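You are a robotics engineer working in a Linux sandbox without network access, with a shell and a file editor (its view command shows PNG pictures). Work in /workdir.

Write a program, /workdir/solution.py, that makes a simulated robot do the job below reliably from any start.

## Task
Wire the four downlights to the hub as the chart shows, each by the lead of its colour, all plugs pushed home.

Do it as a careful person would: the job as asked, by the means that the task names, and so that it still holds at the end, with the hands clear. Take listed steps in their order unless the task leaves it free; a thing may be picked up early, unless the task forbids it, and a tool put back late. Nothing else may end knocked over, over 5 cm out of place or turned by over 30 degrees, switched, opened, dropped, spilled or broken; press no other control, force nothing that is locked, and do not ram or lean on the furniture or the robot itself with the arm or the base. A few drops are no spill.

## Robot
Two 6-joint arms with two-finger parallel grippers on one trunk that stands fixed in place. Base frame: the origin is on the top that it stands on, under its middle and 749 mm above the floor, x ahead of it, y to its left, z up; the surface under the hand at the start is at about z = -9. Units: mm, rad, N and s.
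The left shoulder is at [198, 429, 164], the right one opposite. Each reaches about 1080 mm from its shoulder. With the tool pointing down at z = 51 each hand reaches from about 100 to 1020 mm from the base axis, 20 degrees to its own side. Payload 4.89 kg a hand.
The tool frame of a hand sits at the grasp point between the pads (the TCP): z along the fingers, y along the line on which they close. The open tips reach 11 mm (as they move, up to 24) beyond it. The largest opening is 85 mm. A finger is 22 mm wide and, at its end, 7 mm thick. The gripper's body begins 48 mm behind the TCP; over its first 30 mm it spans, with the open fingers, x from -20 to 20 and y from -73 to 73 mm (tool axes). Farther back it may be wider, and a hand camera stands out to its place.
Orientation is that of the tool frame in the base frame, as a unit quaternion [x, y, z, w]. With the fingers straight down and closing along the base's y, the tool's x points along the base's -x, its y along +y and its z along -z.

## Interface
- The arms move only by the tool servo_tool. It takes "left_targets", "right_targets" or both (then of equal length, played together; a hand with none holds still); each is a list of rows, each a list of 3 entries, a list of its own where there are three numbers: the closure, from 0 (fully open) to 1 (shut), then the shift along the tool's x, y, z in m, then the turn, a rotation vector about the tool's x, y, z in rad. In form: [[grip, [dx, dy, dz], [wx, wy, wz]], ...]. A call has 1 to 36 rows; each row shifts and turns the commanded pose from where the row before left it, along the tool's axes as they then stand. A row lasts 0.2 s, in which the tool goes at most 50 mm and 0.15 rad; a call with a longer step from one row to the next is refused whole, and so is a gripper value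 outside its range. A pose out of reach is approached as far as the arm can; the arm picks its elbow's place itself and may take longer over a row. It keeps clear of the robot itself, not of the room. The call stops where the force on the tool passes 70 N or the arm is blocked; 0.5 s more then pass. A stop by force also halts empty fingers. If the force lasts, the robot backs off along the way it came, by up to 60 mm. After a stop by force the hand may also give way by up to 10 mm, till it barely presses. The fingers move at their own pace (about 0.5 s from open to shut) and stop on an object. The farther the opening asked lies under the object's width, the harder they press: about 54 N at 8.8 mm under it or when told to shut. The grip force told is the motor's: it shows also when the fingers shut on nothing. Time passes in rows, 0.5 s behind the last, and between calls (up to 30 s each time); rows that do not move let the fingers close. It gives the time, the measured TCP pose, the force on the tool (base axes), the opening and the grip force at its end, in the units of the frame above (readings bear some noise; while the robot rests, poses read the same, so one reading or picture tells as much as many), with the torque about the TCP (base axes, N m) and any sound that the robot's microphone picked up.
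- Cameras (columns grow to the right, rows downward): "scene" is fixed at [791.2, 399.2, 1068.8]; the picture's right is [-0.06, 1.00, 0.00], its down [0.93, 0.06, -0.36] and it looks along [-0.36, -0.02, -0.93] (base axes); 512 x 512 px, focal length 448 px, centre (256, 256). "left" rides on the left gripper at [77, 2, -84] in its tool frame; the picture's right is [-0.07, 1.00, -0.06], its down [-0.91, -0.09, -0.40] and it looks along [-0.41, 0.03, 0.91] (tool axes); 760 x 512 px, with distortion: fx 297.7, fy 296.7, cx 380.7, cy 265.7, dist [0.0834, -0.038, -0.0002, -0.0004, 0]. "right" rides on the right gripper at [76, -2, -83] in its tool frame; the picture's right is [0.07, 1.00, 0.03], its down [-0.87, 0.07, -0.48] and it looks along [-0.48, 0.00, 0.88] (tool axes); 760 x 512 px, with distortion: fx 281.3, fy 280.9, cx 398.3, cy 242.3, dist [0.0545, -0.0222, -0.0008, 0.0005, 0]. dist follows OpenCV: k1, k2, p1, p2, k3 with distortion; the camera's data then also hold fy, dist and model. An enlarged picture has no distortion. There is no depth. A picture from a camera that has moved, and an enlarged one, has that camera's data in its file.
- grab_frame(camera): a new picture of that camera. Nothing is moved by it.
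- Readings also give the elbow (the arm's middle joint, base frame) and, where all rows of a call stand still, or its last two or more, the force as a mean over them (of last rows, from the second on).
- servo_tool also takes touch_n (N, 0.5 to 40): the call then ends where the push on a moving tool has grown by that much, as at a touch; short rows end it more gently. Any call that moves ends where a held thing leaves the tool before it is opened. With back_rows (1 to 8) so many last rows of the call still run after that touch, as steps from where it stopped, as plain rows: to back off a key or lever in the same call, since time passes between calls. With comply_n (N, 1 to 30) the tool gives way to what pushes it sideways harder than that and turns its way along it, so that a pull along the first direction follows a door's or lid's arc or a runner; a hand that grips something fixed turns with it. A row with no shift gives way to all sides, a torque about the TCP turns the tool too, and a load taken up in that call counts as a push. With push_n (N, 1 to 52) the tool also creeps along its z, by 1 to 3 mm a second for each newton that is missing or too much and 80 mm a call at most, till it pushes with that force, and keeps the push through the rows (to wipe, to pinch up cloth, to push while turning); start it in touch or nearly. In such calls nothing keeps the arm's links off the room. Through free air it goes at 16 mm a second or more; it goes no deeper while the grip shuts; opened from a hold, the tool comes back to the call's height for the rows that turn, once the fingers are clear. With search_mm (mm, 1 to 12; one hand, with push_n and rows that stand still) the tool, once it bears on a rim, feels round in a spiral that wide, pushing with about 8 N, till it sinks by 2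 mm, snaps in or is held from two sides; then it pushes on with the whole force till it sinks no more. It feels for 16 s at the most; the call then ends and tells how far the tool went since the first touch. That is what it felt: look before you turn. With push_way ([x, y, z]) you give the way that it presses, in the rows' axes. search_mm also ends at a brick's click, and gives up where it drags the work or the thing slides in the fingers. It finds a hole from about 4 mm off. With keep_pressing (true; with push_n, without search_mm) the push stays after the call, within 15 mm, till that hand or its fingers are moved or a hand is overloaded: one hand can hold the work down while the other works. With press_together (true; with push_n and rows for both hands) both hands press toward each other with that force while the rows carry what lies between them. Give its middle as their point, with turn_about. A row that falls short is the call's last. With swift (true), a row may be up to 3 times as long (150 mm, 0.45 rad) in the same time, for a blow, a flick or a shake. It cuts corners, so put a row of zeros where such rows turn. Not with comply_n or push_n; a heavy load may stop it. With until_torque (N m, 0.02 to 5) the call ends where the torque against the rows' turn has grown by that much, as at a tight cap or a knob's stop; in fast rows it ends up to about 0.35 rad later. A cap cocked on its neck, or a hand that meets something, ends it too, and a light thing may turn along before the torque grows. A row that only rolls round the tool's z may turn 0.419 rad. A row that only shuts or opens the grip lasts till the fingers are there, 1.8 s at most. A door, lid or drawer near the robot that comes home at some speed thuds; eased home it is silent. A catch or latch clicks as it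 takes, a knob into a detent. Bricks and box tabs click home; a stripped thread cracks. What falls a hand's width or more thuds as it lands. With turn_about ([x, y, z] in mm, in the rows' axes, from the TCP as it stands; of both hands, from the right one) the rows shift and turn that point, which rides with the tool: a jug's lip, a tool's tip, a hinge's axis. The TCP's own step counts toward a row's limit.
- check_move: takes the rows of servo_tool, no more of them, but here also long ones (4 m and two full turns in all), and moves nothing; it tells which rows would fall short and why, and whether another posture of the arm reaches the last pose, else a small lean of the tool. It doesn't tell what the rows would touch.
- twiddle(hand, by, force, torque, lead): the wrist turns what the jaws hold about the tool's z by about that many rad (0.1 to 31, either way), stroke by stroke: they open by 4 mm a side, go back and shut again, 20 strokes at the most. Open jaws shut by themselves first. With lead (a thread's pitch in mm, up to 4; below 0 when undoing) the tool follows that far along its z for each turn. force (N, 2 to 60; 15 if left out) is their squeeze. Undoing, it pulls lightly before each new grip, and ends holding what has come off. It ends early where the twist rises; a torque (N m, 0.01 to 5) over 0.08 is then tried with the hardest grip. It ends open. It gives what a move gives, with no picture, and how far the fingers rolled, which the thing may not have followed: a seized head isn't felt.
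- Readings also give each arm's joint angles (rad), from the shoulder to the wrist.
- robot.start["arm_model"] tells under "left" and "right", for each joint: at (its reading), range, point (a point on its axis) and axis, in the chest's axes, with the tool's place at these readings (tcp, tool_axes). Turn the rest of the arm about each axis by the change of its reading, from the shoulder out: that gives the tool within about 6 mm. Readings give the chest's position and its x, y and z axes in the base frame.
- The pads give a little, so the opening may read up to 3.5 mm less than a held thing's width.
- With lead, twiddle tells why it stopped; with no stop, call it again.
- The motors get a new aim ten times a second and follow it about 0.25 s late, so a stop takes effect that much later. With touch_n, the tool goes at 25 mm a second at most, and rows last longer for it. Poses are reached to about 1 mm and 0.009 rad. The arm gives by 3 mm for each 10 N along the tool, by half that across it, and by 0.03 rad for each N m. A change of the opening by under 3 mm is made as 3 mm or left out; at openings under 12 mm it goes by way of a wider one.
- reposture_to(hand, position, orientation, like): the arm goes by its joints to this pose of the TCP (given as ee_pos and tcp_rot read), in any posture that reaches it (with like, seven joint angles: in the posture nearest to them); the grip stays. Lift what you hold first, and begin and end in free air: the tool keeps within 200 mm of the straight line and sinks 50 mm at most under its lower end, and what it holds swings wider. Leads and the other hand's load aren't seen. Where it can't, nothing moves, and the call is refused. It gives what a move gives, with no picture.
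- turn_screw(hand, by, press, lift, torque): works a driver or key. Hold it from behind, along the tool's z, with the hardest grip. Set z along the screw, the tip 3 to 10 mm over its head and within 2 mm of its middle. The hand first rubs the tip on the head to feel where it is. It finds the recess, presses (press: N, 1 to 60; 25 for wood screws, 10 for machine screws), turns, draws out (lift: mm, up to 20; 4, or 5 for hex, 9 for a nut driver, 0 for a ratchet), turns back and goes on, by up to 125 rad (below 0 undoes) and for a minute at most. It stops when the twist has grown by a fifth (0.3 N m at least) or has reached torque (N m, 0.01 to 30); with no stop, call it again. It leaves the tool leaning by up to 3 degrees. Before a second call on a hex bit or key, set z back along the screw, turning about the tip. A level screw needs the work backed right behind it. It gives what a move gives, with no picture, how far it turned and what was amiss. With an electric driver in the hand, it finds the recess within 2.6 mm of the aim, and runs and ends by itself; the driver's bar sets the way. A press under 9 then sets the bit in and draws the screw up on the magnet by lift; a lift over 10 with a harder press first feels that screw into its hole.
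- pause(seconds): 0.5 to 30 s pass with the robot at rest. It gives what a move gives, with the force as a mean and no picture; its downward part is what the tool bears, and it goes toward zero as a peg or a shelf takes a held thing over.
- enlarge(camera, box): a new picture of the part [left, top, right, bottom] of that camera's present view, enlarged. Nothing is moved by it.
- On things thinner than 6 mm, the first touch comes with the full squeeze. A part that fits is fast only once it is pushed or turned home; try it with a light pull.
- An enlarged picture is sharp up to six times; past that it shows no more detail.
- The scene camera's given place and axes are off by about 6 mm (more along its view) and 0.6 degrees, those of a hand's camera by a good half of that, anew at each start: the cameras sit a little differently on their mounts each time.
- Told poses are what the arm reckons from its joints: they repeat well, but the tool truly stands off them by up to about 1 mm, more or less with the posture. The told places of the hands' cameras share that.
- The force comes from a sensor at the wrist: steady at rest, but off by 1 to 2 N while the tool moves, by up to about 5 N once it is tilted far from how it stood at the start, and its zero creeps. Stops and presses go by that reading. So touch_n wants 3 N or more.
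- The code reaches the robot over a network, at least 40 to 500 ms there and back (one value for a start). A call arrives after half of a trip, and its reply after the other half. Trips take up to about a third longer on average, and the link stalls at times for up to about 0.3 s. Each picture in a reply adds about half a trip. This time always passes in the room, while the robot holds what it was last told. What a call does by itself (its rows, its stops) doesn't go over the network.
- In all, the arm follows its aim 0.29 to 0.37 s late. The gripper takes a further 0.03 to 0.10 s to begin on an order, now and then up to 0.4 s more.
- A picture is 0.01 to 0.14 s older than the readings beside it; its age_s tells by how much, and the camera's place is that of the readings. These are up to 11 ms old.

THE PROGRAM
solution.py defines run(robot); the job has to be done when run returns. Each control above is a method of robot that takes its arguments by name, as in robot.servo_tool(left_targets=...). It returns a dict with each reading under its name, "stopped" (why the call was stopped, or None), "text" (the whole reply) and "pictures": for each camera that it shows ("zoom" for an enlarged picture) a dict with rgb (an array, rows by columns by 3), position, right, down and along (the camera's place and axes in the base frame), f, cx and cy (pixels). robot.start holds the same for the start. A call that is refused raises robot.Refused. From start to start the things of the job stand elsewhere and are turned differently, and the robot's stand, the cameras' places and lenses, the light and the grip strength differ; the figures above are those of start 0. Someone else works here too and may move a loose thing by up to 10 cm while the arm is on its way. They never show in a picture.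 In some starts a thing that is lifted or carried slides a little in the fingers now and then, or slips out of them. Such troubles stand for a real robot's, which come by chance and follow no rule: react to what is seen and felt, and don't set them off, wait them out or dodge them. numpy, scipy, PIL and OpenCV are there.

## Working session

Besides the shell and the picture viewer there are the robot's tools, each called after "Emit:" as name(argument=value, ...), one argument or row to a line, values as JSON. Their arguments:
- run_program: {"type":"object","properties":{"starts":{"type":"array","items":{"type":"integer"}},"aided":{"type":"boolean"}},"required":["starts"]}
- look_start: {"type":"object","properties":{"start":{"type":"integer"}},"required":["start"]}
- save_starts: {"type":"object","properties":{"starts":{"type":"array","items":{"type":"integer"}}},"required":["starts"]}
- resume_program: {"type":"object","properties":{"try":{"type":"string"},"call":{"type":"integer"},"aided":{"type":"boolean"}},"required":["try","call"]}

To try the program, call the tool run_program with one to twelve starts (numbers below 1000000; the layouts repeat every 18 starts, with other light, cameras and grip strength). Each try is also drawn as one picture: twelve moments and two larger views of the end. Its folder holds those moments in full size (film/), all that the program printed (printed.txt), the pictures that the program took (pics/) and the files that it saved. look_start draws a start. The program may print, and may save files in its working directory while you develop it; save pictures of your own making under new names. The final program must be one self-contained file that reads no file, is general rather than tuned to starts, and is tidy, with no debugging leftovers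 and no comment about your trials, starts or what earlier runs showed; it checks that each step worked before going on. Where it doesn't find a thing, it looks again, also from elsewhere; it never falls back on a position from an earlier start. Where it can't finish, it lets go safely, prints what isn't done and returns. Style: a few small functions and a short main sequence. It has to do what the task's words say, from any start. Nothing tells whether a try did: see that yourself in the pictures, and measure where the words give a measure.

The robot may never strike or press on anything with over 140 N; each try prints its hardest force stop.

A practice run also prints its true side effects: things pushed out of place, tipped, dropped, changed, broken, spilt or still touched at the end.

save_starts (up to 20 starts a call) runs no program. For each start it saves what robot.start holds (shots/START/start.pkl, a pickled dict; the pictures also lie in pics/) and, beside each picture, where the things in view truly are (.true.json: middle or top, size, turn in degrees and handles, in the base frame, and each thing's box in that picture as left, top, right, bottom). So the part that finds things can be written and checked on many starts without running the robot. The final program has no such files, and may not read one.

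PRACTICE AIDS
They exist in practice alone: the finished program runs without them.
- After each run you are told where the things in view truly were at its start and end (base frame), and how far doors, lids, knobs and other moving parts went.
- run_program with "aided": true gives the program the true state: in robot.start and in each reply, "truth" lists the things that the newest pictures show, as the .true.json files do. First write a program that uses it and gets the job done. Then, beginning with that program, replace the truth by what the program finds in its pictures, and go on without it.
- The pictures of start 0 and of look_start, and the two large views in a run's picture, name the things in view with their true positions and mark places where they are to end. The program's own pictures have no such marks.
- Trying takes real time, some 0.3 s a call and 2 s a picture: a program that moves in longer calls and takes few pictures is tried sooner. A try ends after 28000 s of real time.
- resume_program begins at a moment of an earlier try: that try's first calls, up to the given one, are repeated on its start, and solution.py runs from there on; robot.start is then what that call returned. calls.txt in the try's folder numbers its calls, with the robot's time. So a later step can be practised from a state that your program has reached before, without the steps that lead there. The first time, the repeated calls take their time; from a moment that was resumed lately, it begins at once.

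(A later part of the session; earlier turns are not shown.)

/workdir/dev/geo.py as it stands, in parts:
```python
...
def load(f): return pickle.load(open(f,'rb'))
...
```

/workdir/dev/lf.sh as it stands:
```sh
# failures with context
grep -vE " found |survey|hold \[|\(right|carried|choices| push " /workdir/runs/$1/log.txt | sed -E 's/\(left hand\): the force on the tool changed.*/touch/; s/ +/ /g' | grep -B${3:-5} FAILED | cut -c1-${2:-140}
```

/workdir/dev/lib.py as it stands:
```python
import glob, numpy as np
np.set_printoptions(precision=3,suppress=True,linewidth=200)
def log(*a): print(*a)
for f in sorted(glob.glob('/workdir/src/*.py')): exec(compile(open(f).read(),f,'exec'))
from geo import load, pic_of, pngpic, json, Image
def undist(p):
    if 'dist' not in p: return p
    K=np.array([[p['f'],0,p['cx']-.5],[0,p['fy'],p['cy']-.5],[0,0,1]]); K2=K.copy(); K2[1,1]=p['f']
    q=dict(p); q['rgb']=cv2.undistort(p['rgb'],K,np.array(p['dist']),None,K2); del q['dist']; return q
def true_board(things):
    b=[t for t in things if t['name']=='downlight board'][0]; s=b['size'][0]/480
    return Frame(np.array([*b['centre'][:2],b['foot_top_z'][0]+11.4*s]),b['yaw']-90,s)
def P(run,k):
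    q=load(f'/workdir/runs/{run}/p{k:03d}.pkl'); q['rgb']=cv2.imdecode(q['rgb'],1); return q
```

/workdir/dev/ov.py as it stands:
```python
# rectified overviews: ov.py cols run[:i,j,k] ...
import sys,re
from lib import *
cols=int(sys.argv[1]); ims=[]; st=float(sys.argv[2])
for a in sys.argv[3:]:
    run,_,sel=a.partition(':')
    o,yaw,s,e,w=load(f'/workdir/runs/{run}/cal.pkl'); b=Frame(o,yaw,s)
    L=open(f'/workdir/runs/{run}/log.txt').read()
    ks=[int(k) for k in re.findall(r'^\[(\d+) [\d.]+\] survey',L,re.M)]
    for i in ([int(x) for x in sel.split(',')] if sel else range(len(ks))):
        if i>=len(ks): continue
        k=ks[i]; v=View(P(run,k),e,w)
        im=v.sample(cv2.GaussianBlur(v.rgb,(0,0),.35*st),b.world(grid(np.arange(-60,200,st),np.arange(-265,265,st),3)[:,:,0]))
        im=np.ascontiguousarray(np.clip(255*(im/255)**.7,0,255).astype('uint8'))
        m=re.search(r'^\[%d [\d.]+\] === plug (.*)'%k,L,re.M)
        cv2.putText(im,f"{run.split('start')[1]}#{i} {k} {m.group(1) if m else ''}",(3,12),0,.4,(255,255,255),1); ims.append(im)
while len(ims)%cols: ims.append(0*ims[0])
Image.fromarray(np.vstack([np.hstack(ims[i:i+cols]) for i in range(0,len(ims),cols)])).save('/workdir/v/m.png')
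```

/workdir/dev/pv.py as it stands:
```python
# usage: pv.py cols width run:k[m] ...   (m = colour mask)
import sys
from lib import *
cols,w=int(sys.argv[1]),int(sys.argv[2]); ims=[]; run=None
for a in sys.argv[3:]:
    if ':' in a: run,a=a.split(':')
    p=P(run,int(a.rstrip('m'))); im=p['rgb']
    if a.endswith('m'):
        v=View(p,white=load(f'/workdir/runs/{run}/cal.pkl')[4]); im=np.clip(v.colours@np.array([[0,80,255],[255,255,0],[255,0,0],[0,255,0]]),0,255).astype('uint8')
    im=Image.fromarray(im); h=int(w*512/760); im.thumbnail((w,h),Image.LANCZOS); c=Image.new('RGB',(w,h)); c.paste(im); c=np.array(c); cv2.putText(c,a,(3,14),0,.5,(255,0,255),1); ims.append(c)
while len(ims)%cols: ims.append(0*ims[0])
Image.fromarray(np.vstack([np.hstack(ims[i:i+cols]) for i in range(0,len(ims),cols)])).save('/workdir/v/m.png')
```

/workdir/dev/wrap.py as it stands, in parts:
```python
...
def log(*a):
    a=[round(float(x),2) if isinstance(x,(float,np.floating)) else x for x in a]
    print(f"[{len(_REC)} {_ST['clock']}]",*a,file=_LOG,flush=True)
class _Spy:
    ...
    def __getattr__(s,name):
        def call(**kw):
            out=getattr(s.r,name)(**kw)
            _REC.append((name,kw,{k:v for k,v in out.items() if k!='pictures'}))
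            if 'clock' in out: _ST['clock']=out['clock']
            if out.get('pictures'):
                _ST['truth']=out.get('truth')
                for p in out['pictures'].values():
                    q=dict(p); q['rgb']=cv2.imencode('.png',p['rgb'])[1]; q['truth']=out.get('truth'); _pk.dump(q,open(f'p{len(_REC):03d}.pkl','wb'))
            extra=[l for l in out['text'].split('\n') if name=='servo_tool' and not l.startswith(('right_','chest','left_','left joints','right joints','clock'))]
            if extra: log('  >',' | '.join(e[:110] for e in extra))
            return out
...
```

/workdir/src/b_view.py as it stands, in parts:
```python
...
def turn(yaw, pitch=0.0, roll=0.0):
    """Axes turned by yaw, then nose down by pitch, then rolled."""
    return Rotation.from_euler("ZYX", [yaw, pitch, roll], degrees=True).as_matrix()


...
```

Emit:
run_program(
  starts=[0,1,2,10,5,6,7,8,13,16,17,4],
  aided=true,
)

```text
start 0: the program ran to its end; ended at 473 s after 283 calls; force stops 0; side effects: none; picture: runs/014_start0/film.png
truly, at the start (base frame, mm): blue lead middle [519.0, 339.0, 5.0]; blue plug middle [656.0, 216.0, 9.0], turned -7.0 degrees; blue plug middle [362.0, 432.0, 9.0], turned 166.0 degrees; yellow lead middle [544.0, 409.0, 5.0]; yellow plug middle [681.0, 290.0, 9.0], turned -52.0 degrees; yellow plug middle [418.0, 544.0, 9.0], turned -116.0 degrees; red lead middle [574.0, 416.0, 4.0]; red plug middle [654.0, 268.0, 10.0], turned 103.0 degrees; red plug middle [435.0, 462.0, 9.0], turned 173.0 degrees; green lead middle [472.0, 343.0, 5.0]; green plug middle [604.0, 217.0, 9.0], turned 164.0 degrees; green plug middle [341.0, 471.0, 9.0], turned 9.0 degrees; wiring chart middle [325.0, 11.0, 122.0],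 turned 138.0 degrees; downlight board middle [463.0, 307.0, 22.0], turned 136.0 degrees
truly, at the end (base frame, mm): blue lead middle [551.0, 314.0, 20.0]; blue plug middle [536.0, 205.0, 29.0], turned -128.0 degrees; blue plug middle [486.0, 252.0, 30.0], turned -97.0 degrees; yellow lead middle [557.0, 281.0, 24.0]; yellow plug middle [594.0, 149.0, 29.0], turned -44.0 degrees; yellow plug middle [460.0, 277.0, 28.0], turned 33.0 degrees; red lead middle [444.0, 399.0, 28.0]; red plug middle [434.0, 301.0, 29.0], turned -29.0 degrees; red plug middle [303.0, 429.0, 29.0], turned -93.0 degrees; green lead middle [452.0, 362.0, 20.0]; green plug middle [409.0, 327.0, 29.0], turned -28.0 degrees; green plug middle [359.0, 374.0, 29.0], turned -44.0 degrees; downlight board middle [464.0, 306.0, 22.0], turned 136.0 degrees; wiring chart middle [325.0, 11.0, 122.0], turned 138.0 degrees
Trying again: the red plug has to be taken anew
Trying again: the red plug has to be taken anew
Trying again: the red plug has to be taken anew
All eight plugs are home.

start 1: the program ran to its end; ended at 556 s after 309 calls; force stops 0; side effects: none; picture: runs/014_start1/film.png
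truly, at the start (base frame, mm): blue lead middle [544.0, 332.0, 8.0]; blue plug middle [658.0, 211.0, 11.0], turned 51.0 degrees; blue plug middle [413.0, 443.0, 11.0], turned 19.0 degrees; yellow lead middle [544.0, 354.0, 12.0]; yellow plug middle [688.0, 287.0, 11.0], turned -128.0 degrees; yellow plug middle [466.0, 515.0, 11.0], turned 90.0 degrees; red lead middle [559.0, 347.0, 8.0]; red plug middle [697.0, 253.0, 11.0], turned 63.0 degrees; red plug middle [432.0, 483.0, 11.0], turned -32.0 degrees; green lead middle [482.0, 348.0, 8.0]; green plug middle [565.0, 195.0, 11.0], turned -95.0 degrees; green plug middle [315.0, 413.0, 11.0], turned 21.0 degrees; wiring chart middle [272.0, 10.0, 120.0], turned 130.0 degrees; downlight board middle [467.0, 290.0, 26.0], turned 134.0 degrees
truly, at the end (base frame, mm): blue lead middle [549.0, 313.0, 29.0]; blue plug middle [552.0, 193.0, 34.0], turned -115.0 degrees; blue plug middle [498.0, 246.0, 34.0], turned 98.0 degrees; yellow lead middle [589.0, 268.0, 33.0]; yellow plug middle [617.0, 130.0, 34.0], turned 50.0 degrees; yellow plug middle [469.0, 274.0, 33.0], turned 90.0 degrees; red lead middle [407.0, 434.0, 27.0]; red plug middle [440.0, 301.0, 34.0], turned 137.0 degrees; red plug middle [291.0, 445.0, 34.0], turned 65.0 degrees; green lead middle [471.0, 382.0, 23.0]; green plug middle [412.0, 330.0, 34.0], turned 133.0 degrees; green plug middle [357.0, 383.0, 33.0], turned -31.0 degrees; downlight board middle [473.0, 307.0, 26.0], turned 136.0 degrees
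Trying again: the red plug has to be taken anew
Trying again: the yellow plug has to be taken anew
Trying again: the board has been moved
Trying again: the yellow plug has to be taken anew
All eight plugs are home.

start 2: the program ran to its end; ended at 464 s after 257 calls; force stops 0; side effects: none; picture: runs/014_start2/film.png
truly, at the start (base frame, mm): blue lead middle [581.0, 293.0, 10.0]; blue plug middle [682.0, 130.0, 11.0], turned -63.0 degrees; blue plug middle [498.0, 452.0, 11.0], turned -68.0 degrees; yellow lead middle [612.0, 384.0, 9.0]; yellow plug middle [752.0, 251.0, 11.0], turned -34.0 degrees; yellow plug middle [492.0, 535.0, 11.0], turned -63.0 degrees; red lead middle [609.0, 347.0, 8.0]; red plug middle [736.0, 209.0, 11.0], turned -18.0 degrees; red plug middle [487.0, 496.0, 11.0], turned -35.0 degrees; green lead middle [521.0, 296.0, 8.0]; green plug middle [669.0, 178.0, 11.0], turned -60.0 degrees; green plug middle [413.0, 438.0, 11.0], turned -113.0 degrees; wiring chart middle [296.0, 67.0, 120.0], turned 137.0 degrees; downlight board middle [524.0, 282.0, 26.0], turned 132.0 degrees
truly, at the end (base frame, mm): blue lead middle [592.0, 254.0, 22.0]; blue plug middle [598.0, 161.0, 34.0], turned -48.0 degrees; blue plug middle [546.0, 218.0, 34.0], turned -58.0 degrees; yellow lead middle [632.0, 242.0, 19.0]; yellow plug middle [658.0, 96.0, 34.0], turned -10.0 degrees; yellow plug middle [519.0, 247.0, 34.0], turned 102.0 degrees; red lead middle [495.0, 378.0, 21.0]; red plug middle [493.0, 277.0, 34.0], turned 100.0 degrees; red plug middle [355.0, 429.0, 34.0], turned 131.0 degrees; green lead middle [518.0, 349.0, 19.0]; green plug middle [466.0, 307.0, 34.0], turned -30.0 degrees; green plug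 middle [414.0, 363.0, 34.0], turned 132.0 degrees; downlight board middle [526.0, 281.0, 26.0], turned 132.0 degrees
All eight plugs are home.

start 10: the program ran to its end; ended at 583 s after 328 calls; force stops 0; side effects: dl yellow a was dropped, not set down; picture: runs/014_start10/film.png
truly, at the start (base frame, mm): blue lead middle [616.0, 352.0, 18.0]; blue plug middle [766.0, 238.0, 19.0], turned 137.0 degrees; blue plug middle [512.0, 504.0, 19.0], turned 168.0 degrees; yellow lead middle [643.0, 446.0, 19.0]; yellow plug middle [775.0, 329.0, 19.0], turned 15.0 degrees; yellow plug middle [546.0, 609.0, 19.0], turned -71.0 degrees; red lead middle [667.0, 390.0, 16.0]; red plug middle [794.0, 268.0, 19.0], turned 36.0 degrees; red plug middle [539.0, 513.0, 19.0], turned -9.0 degrees; green lead middle [581.0, 396.0, 16.0]; green plug middle [670.0, 254.0, 19.0], turned -97.0 degrees; green plug middle [476.0, 531.0, 19.0], turned -125.0 degrees; wiring chart middle [296.0, 141.0, 126.0], turned 123.0 degrees; downlight board middle [568.0, 351.0, 34.0], turned 131.0 degrees
truly, at the end (base frame, mm): blue lead middle [620.0, 331.0, 37.0]; blue plug middle [641.0, 232.0, 42.0], turned -49.0 degrees; blue plug middle [593.0, 288.0, 42.0], turned -73.0 degrees; yellow lead middle [664.0, 434.0, 3.0]; yellow plug middle [750.0, 480.0, -113.0], turned -117.0 degrees; yellow plug middle [566.0, 318.0, 41.0], turned 93.0 degrees; red lead middle [542.0, 458.0, 30.0]; red plug middle [540.0, 347.0, 42.0], turned 51.0 degrees; red plug middle [409.0, 500.0, 41.0], turned -51.0 degrees; green lead middle [563.0, 410.0, 32.0]; green plug middle [515.0, 378.0, 42.0], turned -29.0 degrees; green plug middle [465.0, 434.0, 41.0], turned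 132.0 degrees; downlight board middle [573.0, 350.0, 34.0], turned 131.0 degrees
Trying again: something is in the way of the yellow plug
Trying again: something is in the way of the yellow plug
Trying again: the yellow plug has to be taken anew
Trying again: the yellow plug has gone from its place
Trying again: the yellow plug has gone from its place
Trying again: the yellow plug has gone from its place
Trying again: the yellow plug has gone from its place
Trying again: the yellow plug has gone from its place
Trying again: the yellow plug has gone from its place
Trying again: the yellow plug has gone from its place
Trying again: the yellow plug has gone from its place
Trying again: the yellow plug has gone from its place
Trying again: the yellow plug has gone from its place
Trying again: the yellow plug has gone from its place
Trying again: the yellow plug has gone from its place
Trying again: the yellow plug has gone from its place
Trying again: the yellow plug has gone from its place
Not done: no plug is home in A.

start 5: the program ran to its end; ended at 599 s after 297 calls; force stops 0; side effects: none; picture: runs/014_start5/film.png
truly, at the start (base frame, mm): blue lead middle [533.0, 271.0, 15.0]; blue plug middle [637.0, 150.0, 18.0], turned 108.0 degrees; blue plug middle [433.0, 386.0, 18.0], turned -164.0 degrees; yellow lead middle [564.0, 335.0, 15.0]; yellow plug middle [680.0, 201.0, 18.0], turned 108.0 degrees; yellow plug middle [461.0, 490.0, 18.0], turned 102.0 degrees; red lead middle [559.0, 310.0, 15.0]; red plug middle [640.0, 182.0, 18.0], turned 112.0 degrees; red plug middle [449.0, 451.0, 18.0], turned 132.0 degrees; green lead middle [498.0, 262.0, 15.0]; green plug middle [572.0, 100.0, 18.0], turned 128.0 degrees;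 green plug middle [367.0, 379.0, 18.0], turned 131.0 degrees; wiring chart middle [298.0, 2.0, 123.0], turned 132.0 degrees; downlight board middle [472.0, 241.0, 32.0], turned 127.0 degrees
truly, at the end (base frame, mm): blue lead middle [527.0, 236.0, 34.0]; blue plug middle [529.0, 126.0, 39.0], turned 129.0 degrees; blue plug middle [487.0, 182.0, 39.0], turned -48.0 degrees; yellow lead middle [549.0, 204.0, 35.0]; yellow plug middle [580.0, 60.0, 39.0], turned 117.0 degrees; yellow plug middle [464.0, 212.0, 39.0], turned 90.0 degrees; red lead middle [453.0, 328.0, 41.0]; red plug middle [442.0, 240.0, 39.0], turned 127.0 degrees; red plug middle [327.0, 393.0, 39.0], turned -56.0 degrees; green lead middle [476.0, 309.0, 32.0]; green plug middle [419.0, 271.0, 40.0], turned -22.0 degrees; green plug middle [376.0, 327.0, 39.0], turned -18.0 degrees; downlight board middle [473.0, 241.0, 32.0], turned 127.0 degrees; wiring chart middle [298.0, 2.0, 123.0], turned 132.0 degrees
Trying again: the plug didn't go into socket B
Trying again: the blue plug has to be taken anew
All eight plugs are home.

start 6: the program ran to its end; ended at 486 s after 266 calls; force stops 0; side effects: none; picture: runs/014_start6/film.png
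truly, at the start (base frame, mm): blue lead middle [611.0, 402.0, 9.0]; blue plug middle [757.0, 275.0, 12.0], turned -39.0 degrees; blue plug middle [459.0, 523.0, 12.0], turned -33.0 degrees; yellow lead middle [610.0, 469.0, 11.0]; yellow plug middle [775.0, 380.0, 12.0], turned -62.0 degrees; yellow plug middle [482.0, 609.0, 12.0], turned -86.0 degrees; red lead middle [631.0, 439.0, 9.0]; red plug middle [762.0, 308.0, 12.0], turned -92.0 degrees; red plug middle [476.0, 548.0, 12.0], turned -71.0 degrees; green lead middle [575.0, 429.0, 11.0]; green plug middle [668.0, 295.0, 12.0], turned -142.0 degrees; green plug middle [410.0, 484.0, 12.0], turned -146.0 degrees; wiring chart middle [410.0, 55.0, 116.0], turned 137.0 degrees; downlight board middle [543.0, 354.0, 27.0], turned 140.0 degrees
truly, at the end (base frame, mm): blue lead middle [616.0, 358.0, 25.0]; blue plug middle [630.0, 246.0, 35.0], turned 141.0 degrees; blue plug middle [572.0, 294.0, 35.0], turned -61.0 degrees; yellow lead middle [652.0, 331.0, 28.0]; yellow plug middle [699.0, 189.0, 36.0], turned 47.0 degrees; yellow plug middle [541.0, 319.0, 35.0], turned 53.0 degrees; red lead middle [502.0, 449.0, 28.0]; red plug middle [510.0, 344.0, 35.0], turned 58.0 degrees; red plug middle [353.0, 474.0, 35.0], turned 132.0 degrees; green lead middle [522.0, 442.0, 22.0]; green plug middle [480.0, 370.0, 35.0], turned -14.0 degrees; green plug middle [422.0, 418.0, 35.0], turned 56.0 degrees; downlight board middle [543.0, 353.0, 27.0], turned 140.0 degrees; wiring chart middle [410.0, 55.0, 116.0], turned 137.0 degrees
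All eight plugs are home.

start 7: the program ran to its end; ended at 545 s after 336 calls; force stops 1, the hardest at 70 N; side effects: none; picture: runs/014_start7/film.png
truly, at the start (base frame, mm): blue lead middle [537.0, 278.0, 6.0]; blue plug middle [677.0, 159.0, 9.0], turned 96.0 degrees; blue plug middle [412.0, 407.0, 9.0], turned -179.0 degrees; yellow lead middle [552.0, 367.0, 6.0]; yellow plug middle [676.0, 248.0, 9.0], turned 150.0 degrees; yellow plug middle [428.0, 491.0, 9.0], turned 127.0 degrees; red lead middle [541.0, 308.0, 6.0]; red plug middle [684.0, 195.0, 9.0], turned 146.0 degrees; red plug middle [418.0, 442.0, 9.0], turned 152.0 degrees; green lead middle [476.0, 289.0, 6.0]; green plug middle [557.0, 140.0, 9.0], turned 42.0 degrees; green plug middle [327.0, 392.0, 9.0], turned 130.0 degrees; downlight board middle [469.0, 259.0, 23.0], turned 135.0 degrees; wiring chart middle [242.0, 53.0, 123.0], turned 126.0 degrees
truly, at the end (base frame, mm): blue lead middle [530.0, 262.0, 25.0]; blue plug middle [540.0, 155.0, 30.0], turned -102.0 degrees; blue plug middle [490.0, 203.0, 31.0], turned -60.0 degrees; yellow lead middle [540.0, 233.0, 31.0]; yellow plug middle [599.0, 99.0, 30.0], turned -43.0 degrees; yellow plug middle [463.0, 228.0, 29.0], turned 61.0 degrees; red lead middle [425.0, 336.0, 31.0]; red plug middle [437.0, 253.0, 30.0], turned -42.0 degrees; red plug middle [300.0, 382.0, 30.0], turned -43.0 degrees; green lead middle [445.0, 328.0, 28.0]; green plug middle [409.0, 279.0, 30.0], turned 137.0 degrees; green plug middle [359.0, 326.0, 30.0], turned -33.0 degrees; downlight board middle [467.0, 259.0, 23.0], turned 137.0 degrees
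Trying again: the plug didn't go into socket 4
Trying again: the green plug has to be taken anew
Trying again: the green plug has to be taken anew
All eight plugs are home.

start 8: the program ran to its end; ended at 446 s after 255 calls; force stops 0; side effects: none; picture: runs/014_start8/film.png
truly, at the start (base frame, mm): blue lead middle [536.0, 408.0, 16.0]; blue plug middle [680.0, 282.0, 18.0], turned -45.0 degrees; blue plug middle [368.0, 490.0, 18.0], turned -145.0 degrees; yellow lead middle [561.0, 476.0, 16.0]; yellow plug middle [709.0, 358.0, 18.0], turned 18.0 degrees; yellow plug middle [426.0, 612.0, 18.0], turned -23.0 degrees; red lead middle [531.0, 434.0, 18.0]; red plug middle [687.0, 336.0, 18.0], turned 113.0 degrees; red plug middle [421.0, 585.0, 18.0], turned -155.0 degrees; green lead middle [493.0, 410.0, 15.0]; green plug middle [599.0, 306.0, 18.0], turned 88.0 degrees; green plug middle [378.0, 551.0, 18.0], turned -101.0 degrees; wiring chart middle [227.0, 111.0, 132.0], turned 160.0 degrees; downlight board middle [476.0, 378.0, 33.0], turned 136.0 degrees
truly, at the end (base frame, mm): blue lead middle [553.0, 379.0, 29.0]; blue plug middle [553.0, 268.0, 40.0], turned 135.0 degrees; blue plug middle [501.0, 319.0, 40.0], turned -44.0 degrees; yellow lead middle [593.0, 350.0, 27.0]; yellow plug middle [614.0, 210.0, 40.0], turned 49.0 degrees; yellow plug middle [473.0, 344.0, 40.0], turned 41.0 degrees; red lead middle [451.0, 485.0, 26.0]; red plug middle [446.0, 371.0, 40.0], turned -138.0 degrees; red plug middle [306.0, 506.0, 40.0], turned 66.0 degrees; green lead middle [469.0, 455.0, 31.0]; green plug middle [419.0, 399.0, 40.0], turned -33.0 degrees; green plug middle [367.0, 448.0, 40.0], turned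 54.0 degrees; downlight board middle [478.0, 376.0, 33.0], turned 136.0 degrees
Trying again: the blue plug has to be taken anew
All eight plugs are home.

start 13: the program ran to its end; ended at 449 s after 269 calls; force stops 0; side effects: none; picture: runs/014_start13/film.png
truly, at the start (base frame, mm): blue lead middle [617.0, 366.0, 14.0]; blue plug middle [751.0, 235.0, 16.0], turned 107.0 degrees; blue plug middle [471.0, 457.0, 17.0], turned -169.0 degrees; yellow lead middle [631.0, 404.0, 13.0]; yellow plug middle [778.0, 297.0, 16.0], turned 153.0 degrees; yellow plug middle [506.0, 534.0, 16.0], turned 155.0 degrees; red lead middle [623.0, 369.0, 16.0]; red plug middle [771.0, 252.0, 16.0], turned -152.0 degrees; red plug middle [504.0, 501.0, 18.0], turned 143.0 degrees; green lead middle [563.0, 345.0, 13.0]; green plug middle [638.0, 198.0, 16.0], turned 116.0 degrees; green plug middle [440.0, 468.0, 16.0], turned -176.0 degrees; wiring chart middle [316.0, 59.0, 128.0], turned 127.0 degrees; downlight board middle [546.0, 301.0, 30.0], turned 140.0 degrees
truly, at the end (base frame, mm): blue lead middle [622.0, 309.0, 28.0]; blue plug middle [627.0, 200.0, 37.0], turned -39.0 degrees; blue plug middle [573.0, 245.0, 38.0], turned -47.0 degrees; yellow lead middle [638.0, 283.0, 34.0]; yellow plug middle [691.0, 145.0, 37.0], turned -150.0 degrees; yellow plug middle [545.0, 270.0, 37.0], turned 107.0 degrees; red lead middle [512.0, 397.0, 26.0]; red plug middle [517.0, 295.0, 37.0], turned -128.0 degrees; red plug middle [370.0, 418.0, 38.0], turned -43.0 degrees; green lead middle [537.0, 369.0, 33.0]; green plug middle [488.0, 318.0, 38.0], turned -24.0 degrees; green plug middle [433.0, 365.0, 37.0], turned 141.0 degrees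; downlight board middle [547.0, 301.0, 30.0], turned 140.0 degrees
Trying again: the plug didn't get to socket 4
All eight plugs are home.

start 16: the program ran to its end; ended at 597 s after 316 calls; force stops 0; side effects: none; picture: runs/014_start16/film.png
truly, at the start (base frame, mm): blue lead middle [551.0, 348.0, 13.0]; blue plug middle [673.0, 216.0, 16.0], turned -7.0 degrees; blue plug middle [406.0, 450.0, 16.0], turned -139.0 degrees; yellow lead middle [558.0, 425.0, 13.0]; yellow plug middle [695.0, 292.0, 16.0], turned -28.0 degrees; yellow plug middle [435.0, 569.0, 16.0], turned -83.0 degrees; red lead middle [559.0, 380.0, 13.0]; red plug middle [693.0, 242.0, 16.0], turned -60.0 degrees; red plug middle [417.0, 509.0, 16.0], turned -48.0 degrees; green lead middle [535.0, 417.0, 16.0]; green plug middle [575.0, 259.0, 16.0], turned -139.0 degrees; green plug middle [378.0, 475.0, 16.0], turned -175.0 degrees; wiring chart middle [277.0, 49.0, 124.0], turned 123.0 degrees; downlight board middle [471.0, 309.0, 30.0], turned 135.0 degrees
truly, at the end (base frame, mm): blue lead middle [561.0, 306.0, 26.0]; blue plug middle [548.0, 195.0, 37.0], turned -95.0 degrees; blue plug middle [497.0, 247.0, 37.0], turned 70.0 degrees; yellow lead middle [565.0, 275.0, 35.0]; yellow plug middle [608.0, 136.0, 38.0], turned -45.0 degrees; yellow plug middle [469.0, 274.0, 38.0], turned -79.0 degrees; red lead middle [449.0, 400.0, 29.0]; red plug middle [443.0, 300.0, 37.0], turned -88.0 degrees; red plug middle [304.0, 438.0, 38.0], turned 135.0 degrees; green lead middle [478.0, 388.0, 28.0]; green plug middle [415.0, 328.0, 38.0], turned -45.0 degrees; green plug middle [364.0, 379.0, 37.0], turned 75.0 degrees; downlight board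 middle [474.0, 306.0, 30.0], turned 135.0 degrees
Trying again: the red plug has to be taken anew
Trying again: the red plug has to be taken anew
Trying again: the red plug has to be taken anew
Trying again: the red plug has to be taken anew
All eight plugs are home.

start 17: the program ran to its end; ended at 461 s after 262 calls; force stops 0; side effects: none; picture: runs/014_start17/film.png
truly, at the start (base frame, mm): blue lead middle [564.0, 247.0, 18.0]; blue plug middle [696.0, 141.0, 19.0], turned -161.0 degrees; blue plug middle [497.0, 374.0, 19.0], turned 173.0 degrees; yellow lead middle [616.0, 328.0, 17.0]; yellow plug middle [760.0, 201.0, 19.0], turned -18.0 degrees; yellow plug middle [512.0, 481.0, 19.0], turned -69.0 degrees; red lead middle [602.0, 286.0, 17.0]; red plug middle [754.0, 175.0, 19.0], turned -11.0 degrees; red plug middle [499.0, 439.0, 19.0], turned -109.0 degrees; green lead middle [535.0, 264.0, 16.0]; green plug middle [627.0, 109.0, 19.0], turned -79.0 degrees; green plug middle [401.0, 387.0, 19.0], turned -118.0 degrees; wiring chart middle [288.0, -2.0, 129.0], turned 119.0 degrees; downlight board middle [525.0, 239.0, 35.0], turned 129.0 degrees
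truly, at the end (base frame, mm): blue lead middle [583.0, 207.0, 34.0]; blue plug middle [592.0, 115.0, 42.0], turned -50.0 degrees; blue plug middle [544.0, 174.0, 42.0], turned -70.0 degrees; yellow lead middle [605.0, 185.0, 38.0]; yellow plug middle [649.0, 45.0, 42.0], turned -51.0 degrees; yellow plug middle [517.0, 206.0, 42.0], turned -177.0 degrees; red lead middle [497.0, 331.0, 35.0]; red plug middle [492.0, 237.0, 42.0], turned -80.0 degrees; red plug middle [360.0, 398.0, 42.0], turned 128.0 degrees; green lead middle [524.0, 305.0, 30.0]; green plug middle [466.0, 269.0, 43.0], turned -45.0 degrees; green plug middle [418.0, 329.0, 42.0], turned -41.0 degrees; downlight board middle [526.0, 239.0, 35.0], turned 129.0 degrees; wiring chart middle [288.0, -2.0, 129.0], turned 119.0 degrees
Trying again: the red plug has to be taken anew
All eight plugs are home.

start 4: the program ran to its end; ended at 759 s after 464 calls; force stops 1, the hardest at 70 N; side effects: none; picture: runs/014_start4/film.png
truly, at the start (base frame, mm): blue lead middle [493.0, 326.0, 13.0]; blue plug middle [627.0, 242.0, 15.0], turned 159.0 degrees; blue plug middle [350.0, 385.0, 15.0], turned -163.0 degrees; yellow lead middle [545.0, 394.0, 12.0]; yellow plug middle [683.0, 293.0, 15.0], turned 173.0 degrees; yellow plug middle [415.0, 512.0, 15.0], turned -172.0 degrees; red lead middle [543.0, 359.0, 12.0]; red plug middle [665.0, 246.0, 15.0], turned 121.0 degrees; red plug middle [406.0, 446.0, 15.0], turned -162.0 degrees; green lead middle [479.0, 306.0, 12.0]; green plug middle [619.0, 208.0, 15.0], turned -112.0 degrees; green plug middle [361.0, 433.0, 15.0], turned 158.0 degrees; wiring chart middle [269.0, 56.0, 122.0], turned 139.0 degrees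; downlight board middle [475.0, 285.0, 28.0], turned 140.0 degrees
truly, at the end (base frame, mm): blue lead middle [532.0, 283.0, 22.0]; blue plug middle [540.0, 180.0, 34.0], turned -134.0 degrees; blue plug middle [488.0, 221.0, 34.0], turned -37.0 degrees; yellow lead middle [531.0, 261.0, 26.0]; yellow plug middle [601.0, 134.0, 35.0], turned 127.0 degrees; yellow plug middle [460.0, 242.0, 34.0], turned 96.0 degrees; red lead middle [432.0, 337.0, 28.0]; red plug middle [432.0, 264.0, 35.0], turned 136.0 degrees; red plug middle [290.0, 371.0, 34.0], turned 115.0 degrees; green lead middle [436.0, 311.0, 24.0]; green plug middle [404.0, 285.0, 34.0], turned -71.0 degrees; green plug middle [350.0, 324.0, 35.0], turned -24.0 degrees; downlight board middle [460.0, 271.0, 28.0], turned 143.0 degrees
Trying again: the plug didn't go into socket 4
Trying again: the board has been moved
Trying again: the plug didn't get to socket 1
Trying again: the plug didn't go into socket 1
Trying again: something is in the way of the yellow plug
Trying again: the yellow plug has to be taken anew
Trying again: the plug didn't go into socket 1
All eight plugs are home.
```

```bash
cd /workdir && export PYTHONPATH=dev:$PYTHONPATH && for s in 0 16 17 1 10; do echo "-- $s"; sh dev/lf.sh 014_start$s 125 6 | grep -vE "stopped in row|===|^--|FAILED.*(anew|gone)|snap|held " | sed -E 's/ true.*tilt/ t/; s/^\[([0-9]+) [0-9.]+\]/\1/; s/(down [-0-9.]+).*/\1/; s/(gripped [-0-9.]+).*/\1/' | tr '\n' '|' | sed -E 's/\|([0-9]+ inspect)/\n\1/g' | head -4; echo; done; python dev/ov.py 4 1.6 014_start10:0,4,7,9 014_start0:1,2 014_start16:6,8 014_start7:3,4 014_start4:2,3
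```

```text
-- 0
55 inspect red [ 93.79 -156.05 7.28] [-138.38 -0.18 23.6 ] 0.0 t 90|55 grasp [-1.94 7.1 16.25] [0. 0. 0.] 21.14 0.0 True|57 down -0.71|58 gripped 15.6
68 inspect red [ 95.85 -153.82 7.81] [-139.14 -0.13 26.24] 0.0 t 90|68 grasp [-6.96 7.84 15.9 ] [0. 0. 0.] 21.14 0.51 True|70 down 0.06|71 gripped 16.0
107 inspect red [ 100.57 -148.47 8.29] [-141.39 -0.28 30.74] 0.0 t 90|107 grasp [-6.91 9.06 15.24] [0. 0. 0.] 21.14 0.52 True|109 down 0.09|110 gripped 17.2|
-- 16
59 inspect red [ 101.89 -189.66 6.61] [-95.21 -0.76 13.23] 0.0 t 90|59 grasp [-58.75 4.74 16.75] [-0.96 0. 0. ] 12.0 8.22 False|61 down -0.02|62 gripped 2.0
128 inspect red [ 118.55 -122.65 7.58] [-101.71 -1.9 10.63] 0.0 t 90|128 grasp [-32.45 2.99 16.46] [-0.81 0. 0. ] 16.0 6.22 False|130 down -0.12|131 gripped 1.2
139 inspect red [ 118.16 -122.88 6.89] [-102.43 -1.26 11.22] 0.0 t 90|139 grasp [-39.13 3.13 16.91] [-0.12 0. 0. ] 16.0 6.4 False|141 down -0.22|142 gripped 1.2
150 inspect red [ 118.14 -122.99 6.85] [-102.29 -1.06 11.4 ] 0.0 t 90|150 grasp [-45.69 3.17 16.94] [0.86 0. 0. ] 16.0 6.6 False|152 down 0.38|153 gripped 2.0|
-- 17
83 inspect red [ 119.35 -170.7 5.48] [-85.52 -0.33 7.65] 0.0 t 90|83 grasp [-38.28 1.56 16.57] [3.59 0. 0. ] 16.0 6.6 False|85 down -0.41|86 gripped 2.0|
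-- 1
83 inspect red [ 125.31 -166.6 7.53] [-41.82 -2.17 -2.88] 0.0 t 90|83 grasp [-44.03 0.52 16.28] [345.73 0. 0. ] 19.97 6.6 False|85 down -0.3|86 gripped 2.1
230 inspect yellow [ 62.51 -11.67 9.96] [-125.46 14.43 8.4 ] 0.01 t 73|230 grasp [-65.16 -1.97 4.41] [20.04 0. 0. ] 16.0 8.98 False|232 down -0.03|233 gripped 2.1|238 FAILED the board has been moved|256 board [473.25 307.59 4.27] 45.96 1.13 err [ 0.22 1.82 -3.53 0.08 0.25 0.07] white [1.02 1.03 0.94] [0.28 0.46 0.3
263 inspect yellow [73.29 5.32 14.91] [-166.66 -3.8 11.27] 0.0 t 88|263 grasp [-31.32 3.27 15.64] [-1.88 0. 0. ] 16.0 6.4 False|265 down -0.27|266 gripped 2.1|
-- 10
191 inspect yellow [ 171.36 -152.67 -3.15] [-82.04 -1.51 2.48] 0.01 t 89|191 grasp [-1.42 0.96 22.09] [0. 0. 0.] 22.3 0.64 True|192 > the left upper arm leant on something, up to 45 N | hardest press of base, trunk or arm so far: 60 N|193 > the left upper arm leant on something, up to 73 N | hardest press of base, trunk or arm so far: 73 N | stops so|193 down 19.92|194 > the left upper arm leant on something, up to 67 N | hardest press of base, trunk or arm so far: 73 N | stops so|194 FAILED something is in the way of the yellow plug
200 inspect yellow [ 171.63 -151.66 -3.7 ] [-81.97 -0.83 0.77] 0.01 t 89|200 grasp [-6.68 0.3 22.11] [0. 0. 0.] 18.3 1.5 True|201 > the left upper arm leant on something, up to 36 N | hardest press of base, trunk or arm so far: 73 N | stops so|202 > the left upper arm leant on something, up to 71 N | hardest press of base, trunk or arm so far: 73 N | stops so|202 down 6.28|203 > the left upper arm leant on something, up to 67 N | hardest press of base, trunk or arm so far: 73 N | stops so|203 FAILED something is in the way of the yellow plug|211 > the left upper arm leant on something, up to 63 N | hardest press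 of base, trunk or arm so far: 73 N | stops so|211 down 3.83|212 > the left upper arm leant on something, up to 62 N | hardest press of base, trunk or arm so far: 73 N | stops so|212 gripped 0.0|213 > the left upper arm leant on something, up to 62 N | hardest press of base, trunk or arm so far: 73 N | stops so|214 > the left upper arm leant on something, up to 61 N | hardest press of base, trunk or arm so far: 73 N | stops so|240 > hardest press of base, trunk or arm so far: 73 N | stops so far: 2|241 > hardest press of base, trunk or arm so far: 73 N | stops so far: 2|242 > hardest press of base, trunk or arm so far: 73 N | stops so far: 2|244 > hardest press of base, trunk or arm so far: 73 N | stops so far: 2|246 > hardest press of base, trunk or arm so far: 73 N | stops so far: 2|248 > hardest press of base, trunk or arm so far: 73 N | stops so far: 2|250 > hardest press of base, trunk or arm so far: 73 N | stops so far: 2|252 > hardest press of base, trunk or arm so far: 73 N | stops so far: 2|254 > hardest press of base, trunk or arm so far: 73 N | stops so far: 2|256 > hardest press of base, trunk or arm so far: 73 N | stops so far: 2|258 > hardest press of base, trunk or arm so far: 73 N | stops so far: 2|260 > hardest press of base, trunk or arm so far: 73 N | stops so far: 2|262 > hardest press of base, trunk or arm so far: 73 N | stops so far: 2|264 > hardest press of base, trunk or arm so far: 73 N | stops so far: 2|266 > hardest press of base, trunk or arm so far: 73 N | stops so far: 2|268 > hardest press of base, trunk or arm so far: 73 N | stops so far: 2|270 > hardest press of base, trunk or arm so far: 73 N | stops so far: 2|272 > hardest press of base, trunk or arm so far: 73 N | stops so far: 2|274 > hardest press of base, trunk or arm so far: 73 N |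 stops so far: 2|276 > hardest press of base, trunk or arm so far: 73 N | stops so far: 2|278 > hardest press of base, trunk or arm so far: 73 N | stops so far: 2|280 > hardest press of base, trunk or arm so far: 73 N | stops so far: 2|282 > hardest press of base, trunk or arm so far: 73 N | stops so far: 2|284 > hardest press of base, trunk or arm so far: 73 N | stops so far: 2|286 > hardest press of base, trunk or arm so far: 73 N | stops so far: 2|288 > hardest press of base, trunk or arm so far: 73 N | stops so far: 2|290 > hardest press of base, trunk or arm so far: 73 N | stops so far: 2|292 > hardest press of base, trunk or arm so far: 73 N | stops so far: 2|294 > hardest press of base, trunk or arm so far: 73 N | stops so far: 2|296 > hardest press of base, trunk or arm so far: 73 N | stops so far: 2|298 > hardest press of base, trunk or arm so far: 73 N | stops so far: 2|300 > hardest press of base, trunk or arm so far: 73 N | stops so far: 2|302 > hardest press of base, trunk or arm so far: 73 N | stops so far: 2|304 > hardest press of base, trunk or arm so far: 73 N | stops so far: 2|306 > hardest press of base, trunk or arm so far: 73 N | stops so far: 2|308 > hardest press of base, trunk or arm so far: 73 N | stops so far: 2|310 > hardest press of base, trunk or arm so far: 73 N | stops so far: 2|312 > hardest press of base, trunk or arm so far: 73 N | stops so far: 2|314 > hardest press of base, trunk or arm so far: 73 N | stops so far: 2|316 > hardest press of base, trunk or arm so far: 73 N | stops so far: 2|318 > hardest press of base, trunk or arm so far: 73 N | stops so far: 2|320 > hardest press of base, trunk or arm so far: 73 N | stops so far: 2|322 > hardest press of base, trunk or arm so far: 73 N | stops so far: 2|324 > hardest press of base, trunk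 or arm so far: 73 N | stops so far: 2|
```

View /workdir/v/m.png

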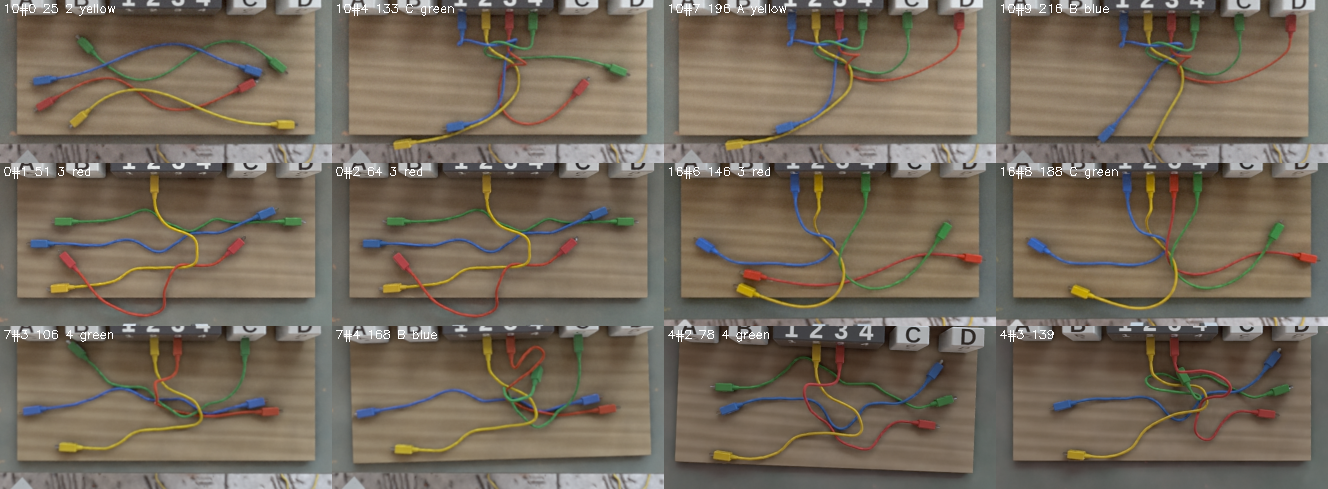

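```bash
cd /workdir && export PYTHONPATH=dev:$PYTHONPATH && sed -i "s/'right joints','clock'))/'right joints','clock','hardest press','stops so'))/" dev/wrap.py; grep -c "leant" runs/01[234]*/log.txt | grep -v ":0"; grep -m3 -E "leant" runs/014_start10/log.txt | cut -c1-90; python - <<'E'
from lib import *
R=load('runs/014_start10/rec.pkl')
for i,(n,kw,r) in enumerate(R):
    if n=='servo_tool' and 'left_targets' in kw and (np.degrees(r['left_joint angles'][0])<-33 or 'leant' in r['text']) and i<200: print(i+1,np.degrees(r['left_joint angles']).round(0)[[0,1,3]],r['left_ee_pos'],r['left_elbow'],'leant' in r['text'])
E
grep -E "held (green|blue)" runs/014_start{7,4}/log.txt | cut -c10-50 | tr '\n' ' '; sed -E 's/ +/ /g' runs/014_start7/log.txt | grep -A11 -m1 "^\[120 " | cut -c1-70
```

```text
runs/012_start10/log.txt:2
runs/014_start10/log.txt:28
[26 46.3]   > the left upper arm leant on something, up to 25 N
[28 47.6]   > the left upper arm leant on something, up to 22 N
[59 105.8]   > the left upper arm leant on something, up to 5 N
26 [-27.  24.  94.] [643.6, 610.0, 122.6] [217.9, 491.8, 552.0] True
28 [-25.  17. 105.] [591.3, 564.1, 122.0] [172.0, 464.0, 572.1] True
30 [-36.  12. 114.] [547.6, 607.4, 102.4] [138.2, 468.1, 578.9] False
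31 [-36.  19. 118.] [548.2, 607.8, 37.7] [176.1, 495.0, 566.1] False
32 [-36.  19. 118.] [548.2, 607.8, 37.8] [176.1, 495.0, 566.1] False
59 [ 1. 44. 75.] [793.0, 269.5, 38.5] [354.0, 407.0, 470.7] True
60 [ 1. 44. 75.] [793.0, 269.5, 38.6] [352.9, 406.8, 471.0] True
61 [-10.  13. 118.] [565.7, 375.0, 80.3] [151.8, 429.0, 579.1] True
138 [-35.   1. 128.] [474.7, 545.5, 102.9] [68.0, 417.0, 589.1] False
139 [-35.   9. 132.] [474.4, 544.9, 37.8] [117.1, 450.9, 583.9] False
140 [-35.   9. 132.] [474.4, 544.9, 37.9] [117.1, 450.9, 583.9] False
168 [-36.  -3. 136.] [433.7, 526.9, 81.4] [44.0, 400.0, 588.2] False
170 [-36.  -3. 140.] [416.7, 512.3, 60.2] [42.8, 399.0, 588.1] False
174 [-36.  -3. 141.] [416.5, 512.4, 60.7] [42.8, 399.0, 588.1] False
175 [-36.  -4. 141.] [412.1, 508.5, 60.3] [38.0, 395.0, 588.0] False
176 [-36.  -5. 142.] [411.0, 507.7, 60.8] [35.8, 393.7, 588.0] False
177 [-36.  -5. 142.] [409.2, 506.8, 60.9] [34.0, 393.0, 587.1] False
178 [-36.  -5. 142.] [408.3, 506.1, 60.8] [33.0, 392.0, 586.9] False
179 [-36.  -6. 142.] [407.2, 505.2, 60.9] [31.2, 389.8, 587.0] False
180 [-36.  -6. 143.] [405.4, 503.4, 61.0] [29.0, 388.9, 586.8] False
181 [-36.  -6. 143.] [405.3, 503.4, 61.1] [29.0, 388.9, 586.8] False
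184 [-36.  -6. 143.] [406.4, 500.8, 60.8] [28.0, 389.1, 587.1] False
185 [-35. -12. 139.] [404.4, 502.5, 105.6] [-10.0, 362.0, 578.9] False
188 [-14.  36.  78.] [811.3, 438.6, 124.8] [302.1, 475.1, 508.9] True
190 [-11.  30.  88.] [766.0, 386.6, 119.9] [272.1, 453.0, 531.1] True
192 [-5. 42. 68.] [823.0, 347.7, 100.8] [346.0, 437.1, 477.9] True
193 [-5. 45. 70.] [824.0, 348.2, 53.6] [360.9, 438.0, 464.0] True
194 [-5. 43. 69.] [824.2, 347.6, 84.7] [351.9, 436.9, 473.0] True
195 [-16.  19.  54.] [645.3, 421.7, 420.2] [198.1, 452.9, 565.1] True
197 [-14.  36.  78.] [810.3, 440.0, 123.2] [302.2, 475.1, 508.9] True
199 [-11.  30.  88.] [765.6, 386.0, 120.6] [270.9, 453.0, 530.9] True
start7/log.txt:[88 160.6] held green [  9 start7/log.txt:[115 211.7] held green [11 start7/log.txt:[177 294.7] held blue [  1 start7/log.txt:[204 343.2] held blue [  8 start7/log.txt:[308 505.4] held green [11 start4/log.txt:[87 173.0] held green [ 9. start4/log.txt:[183 318.0] held blue [  8 start4/log.txt:[225 376.9] held green [10 start4/log.txt:[251 421.4] held green [   start4/log.txt:[277 465.2] held blue [    start4/log.txt:[351 594.9] held blue [ 11 start4/log.txt:[411 673.1] held blue [  9 
```

```bash
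cd /workdir && export PYTHONPATH=dev:$PYTHONPATH && python - <<'E'
from lib import *
s=load('runs/014_start10/start.pkl'); m=s['arm_model']['left']
for a,r,p,x in zip(m['at'],m['range'],m['point'],m['axis']): print(a,r,p,np.round(x,2))
print(s['left_ee_pos'],s['right_ee_pos'])
for st in range(18):
    T=json.load(open(glob.glob(f'shots/{st}/pics/*scene.true.json')[0])); T=T if isinstance(T,list) else T['things']
    c=[t for t in T if t['name']=='wiring chart'][0]; d=turn(c['yaw'])[:2,0]; e=np.array(c['centre'][:2])+d*c['size'][0]/2
    print(st,e.round(),round(np.linalg.norm(e-m['point'][0][:2])),end='; ')
print(c['size'])
E
python dev/pv.py 4 330 014_start7:115 014_start4:87 277 351
```

```text
-0.1213 [-2.96706, 2.96706] [60.0, 420.0, 0.0] [ 0.  0. -1.]
-0.82135 [-1.65806, 1.95477] [76.7, 283.0, 0.0] [-0.12  0.99  0.  ]
0.0 [0.0, 0.0] [76.7, 283.0, 0.0] [0. 0. 0.]
2.08951 [0.03491, 2.86234] [-248.0, 375.4, 289.5] [-0.12  0.99  0.  ]
1.2699 [-1.15192, 4.76475] [123.4, 420.7, 406.4] [ 0.12 -0.99  0.  ]
1.57219 [-2.96706, 2.96706] [138.8, 294.6, 406.4] [0.99 0.12 0.  ]
-0.1213 [-3.05433, 3.05433] [238.2, 306.9, 306.6] [-0. -0.  1.]
[238.1, 307.1, 328.5] [384.1, 57.2, 347.8]
0 [170. 150.] 292; 1 [141. 167.] 266; 2 [147. 206.] 231; 3 [131. 157.] 272; 4 [120. 186.] 242; 5 [168. 147.] 293; 6 [268. 188.] 312; 7 [119. 222.] 207; 8 [ 31. 182.] 239; 9 [ 77. 169.] 252; 10 [187. 308.] 169; 11 [206. 191.] 271; 12 [178. 186.] 262; 13 [192. 224.] 237; 14 [140. 181.] 252; 15 [126. 146.] 282; 16 [167. 218.] 228; 17 [188. 178.] 274; [412.0, 189.0, 261.0]
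```

View /workdir/v/m.png

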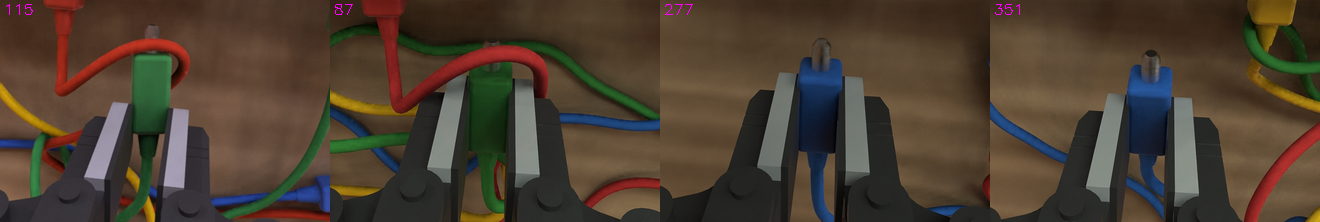

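```bash
cd /workdir && export PYTHONPATH=dev:$PYTHONPATH && cat > dev/drift.py <<'E'
import re,glob,sys
for d in sorted(glob.glob('runs/'+sys.argv[1]+'_*')):
    out=[];xs=[]
    for l in open(d+'/log.txt'):
        m=re.search(r'found (\w+) (\[.*)',l)
        if m: xs+=[(p[0][0],m[1][0]) for p in eval(m[2]) if p[2]>.6]
        if '=== plug' in l: x=max(xs); out.append(f"{x[1]}{x[0]:.0f}>{l.split()[-2]}"); xs=[]
    print(d[14:],' '.join(out[:11]))
E
python dev/drift.py 014; grep -h leant runs/012_start10/log.txt runs/014_start10/log.txt | sed -E 's/^\[([0-9]+).*up to ([0-9]+).*/\1:\2/' | head -12 | tr '\n' ' '; echo; sed -E 's/ +/ /g' runs/014_start4/log.txt | awk -F'[[ ]' '($2>=268 && $2<=290)||($2>=340 && $2<=364)' | grep -E "survey|push|held" | sed -E 's/True/T/g; s/^\[([0-9]+) [0-9.]+\]/\1/' | cut -c1-125
```

```text
0 y138>2 y138>3 y138>3 y138>4 y138>3 y138>3 y138>1 y133>C y133>B y133>D y133>A
1 y140>2 y141>1 y142>3 y136>3 r97>C r98>4 r97>B r97>D y62>A y74>A y107>A
10 y138>2 y129>3 y168>4 y167>1 y168>C y168>D y168>A y168>A y168>A y161>B y-27>A
13 y144>2 y140>1 y142>3 y142>4 y144>4 y143>B y143>C y143>D y144>A
16 y148>2 y124>3 y124>1 y124>4 y142>3 y142>3 y142>3 y157>3 y145>C y145>B y145>D
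17 y138>2 y137>1 y138>3 y136>3 y123>C y123>4 y124>B y124>D y126>A
2 y131>2 y130>3 y130>1 y129>4 y130>B y130>C y130>D y130>A
4 y141>2 y142>3 y141>4 y143>1 y166>1 y174>4 y174>C y174>B y174>D y169>A y169>A
5 y135>2 y136>3 y137>1 y139>4 y139>C y139>B y139>B y139>D y131>B y132>A
6 y150>2 y164>3 y167>1 y166>4 y173>C y173>B y173>D y173>A
7 y134>2 y133>3 y133>C y133>4 y134>B y134>1 y112>D y103>A g0>4 g-2>4 g-4>4
8 y137>3 y140>4 y140>2 y135>1 y135>1 y135>C y136>B y136>D y132>A
114:20 194:52 26:25 28:22 59:5 60:4 61:4 188:60 190:58 192:45 193:73 194:67 
268 survey [ T T T T] [ 0.42 -0.21 0.46 -0.15 0.49 0.05 0.45 0.14]
277 held blue [ 9.18 -120.85 44.35] [-179.78 -0.32 -0. ] 0.03 [ 0.87 0.05 -0.48] slid 0.98 12.0 true [-1.04 -0.56 0.35] tilt 
283 push 7.9 [8.47 0.47 0.44] [ 1.38 0.18 -0.3 ] 
284 push 5.4 [ 6.46 -0.19 0.34] [5.34 1.58 1. ] 
285 push 2.9 [ 4.6 -0.23 0.64] [7.38 0.25 0.6 ] 
286 push 0.4 [ 2.16 -0.34 0.84] [7.86 0.11 0.9 ] 
287 push -2.1 [ 0.16 -0.37 0.54] [8.3 0.2 1.1] snap
342 survey [ T T T T] [ 0.61 -0.28 0.6 -0.24 0.55 -0.16 0.46 -0.06]
351 held blue [ 11.66 -54.11 44.1 ] [-179.77 -5.12 -0.11] 0.05 [-1.23 0.37 -0.42] slid 1.33 12.0 true [-0.86 -0.26 0.59] tilt
357 push 7.9 [7.69 0.54 0.22] [-0.24 0.32 -0.8 ] 
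358 push 5.4 [ 6.35 0.15 -0.18] [ 4.22 0.09 -2. ] 
359 push 2.9 [ 6.29 0.23 -0.08] [ 8.84 -0.02 -2.6 ] 
360 push 0.4 [6.15 0.25 0.12] [17.49 1.2 -1.2 ] 
361 push -2.1 [5.93 0.2 0.32] [26.21 1.34 -2.1 ] 
362 push -4.6 [5.81 0.36 0.42] [34.28 1.99 -0.9 ] 
363 push -7.1 [5.67 0.38 0.62] [38.82 1.82 -1.7 ] 
364 push -9.6 [-1.59 0.48 -2.88] [25.47 -0.49 -6.2 ] 
```

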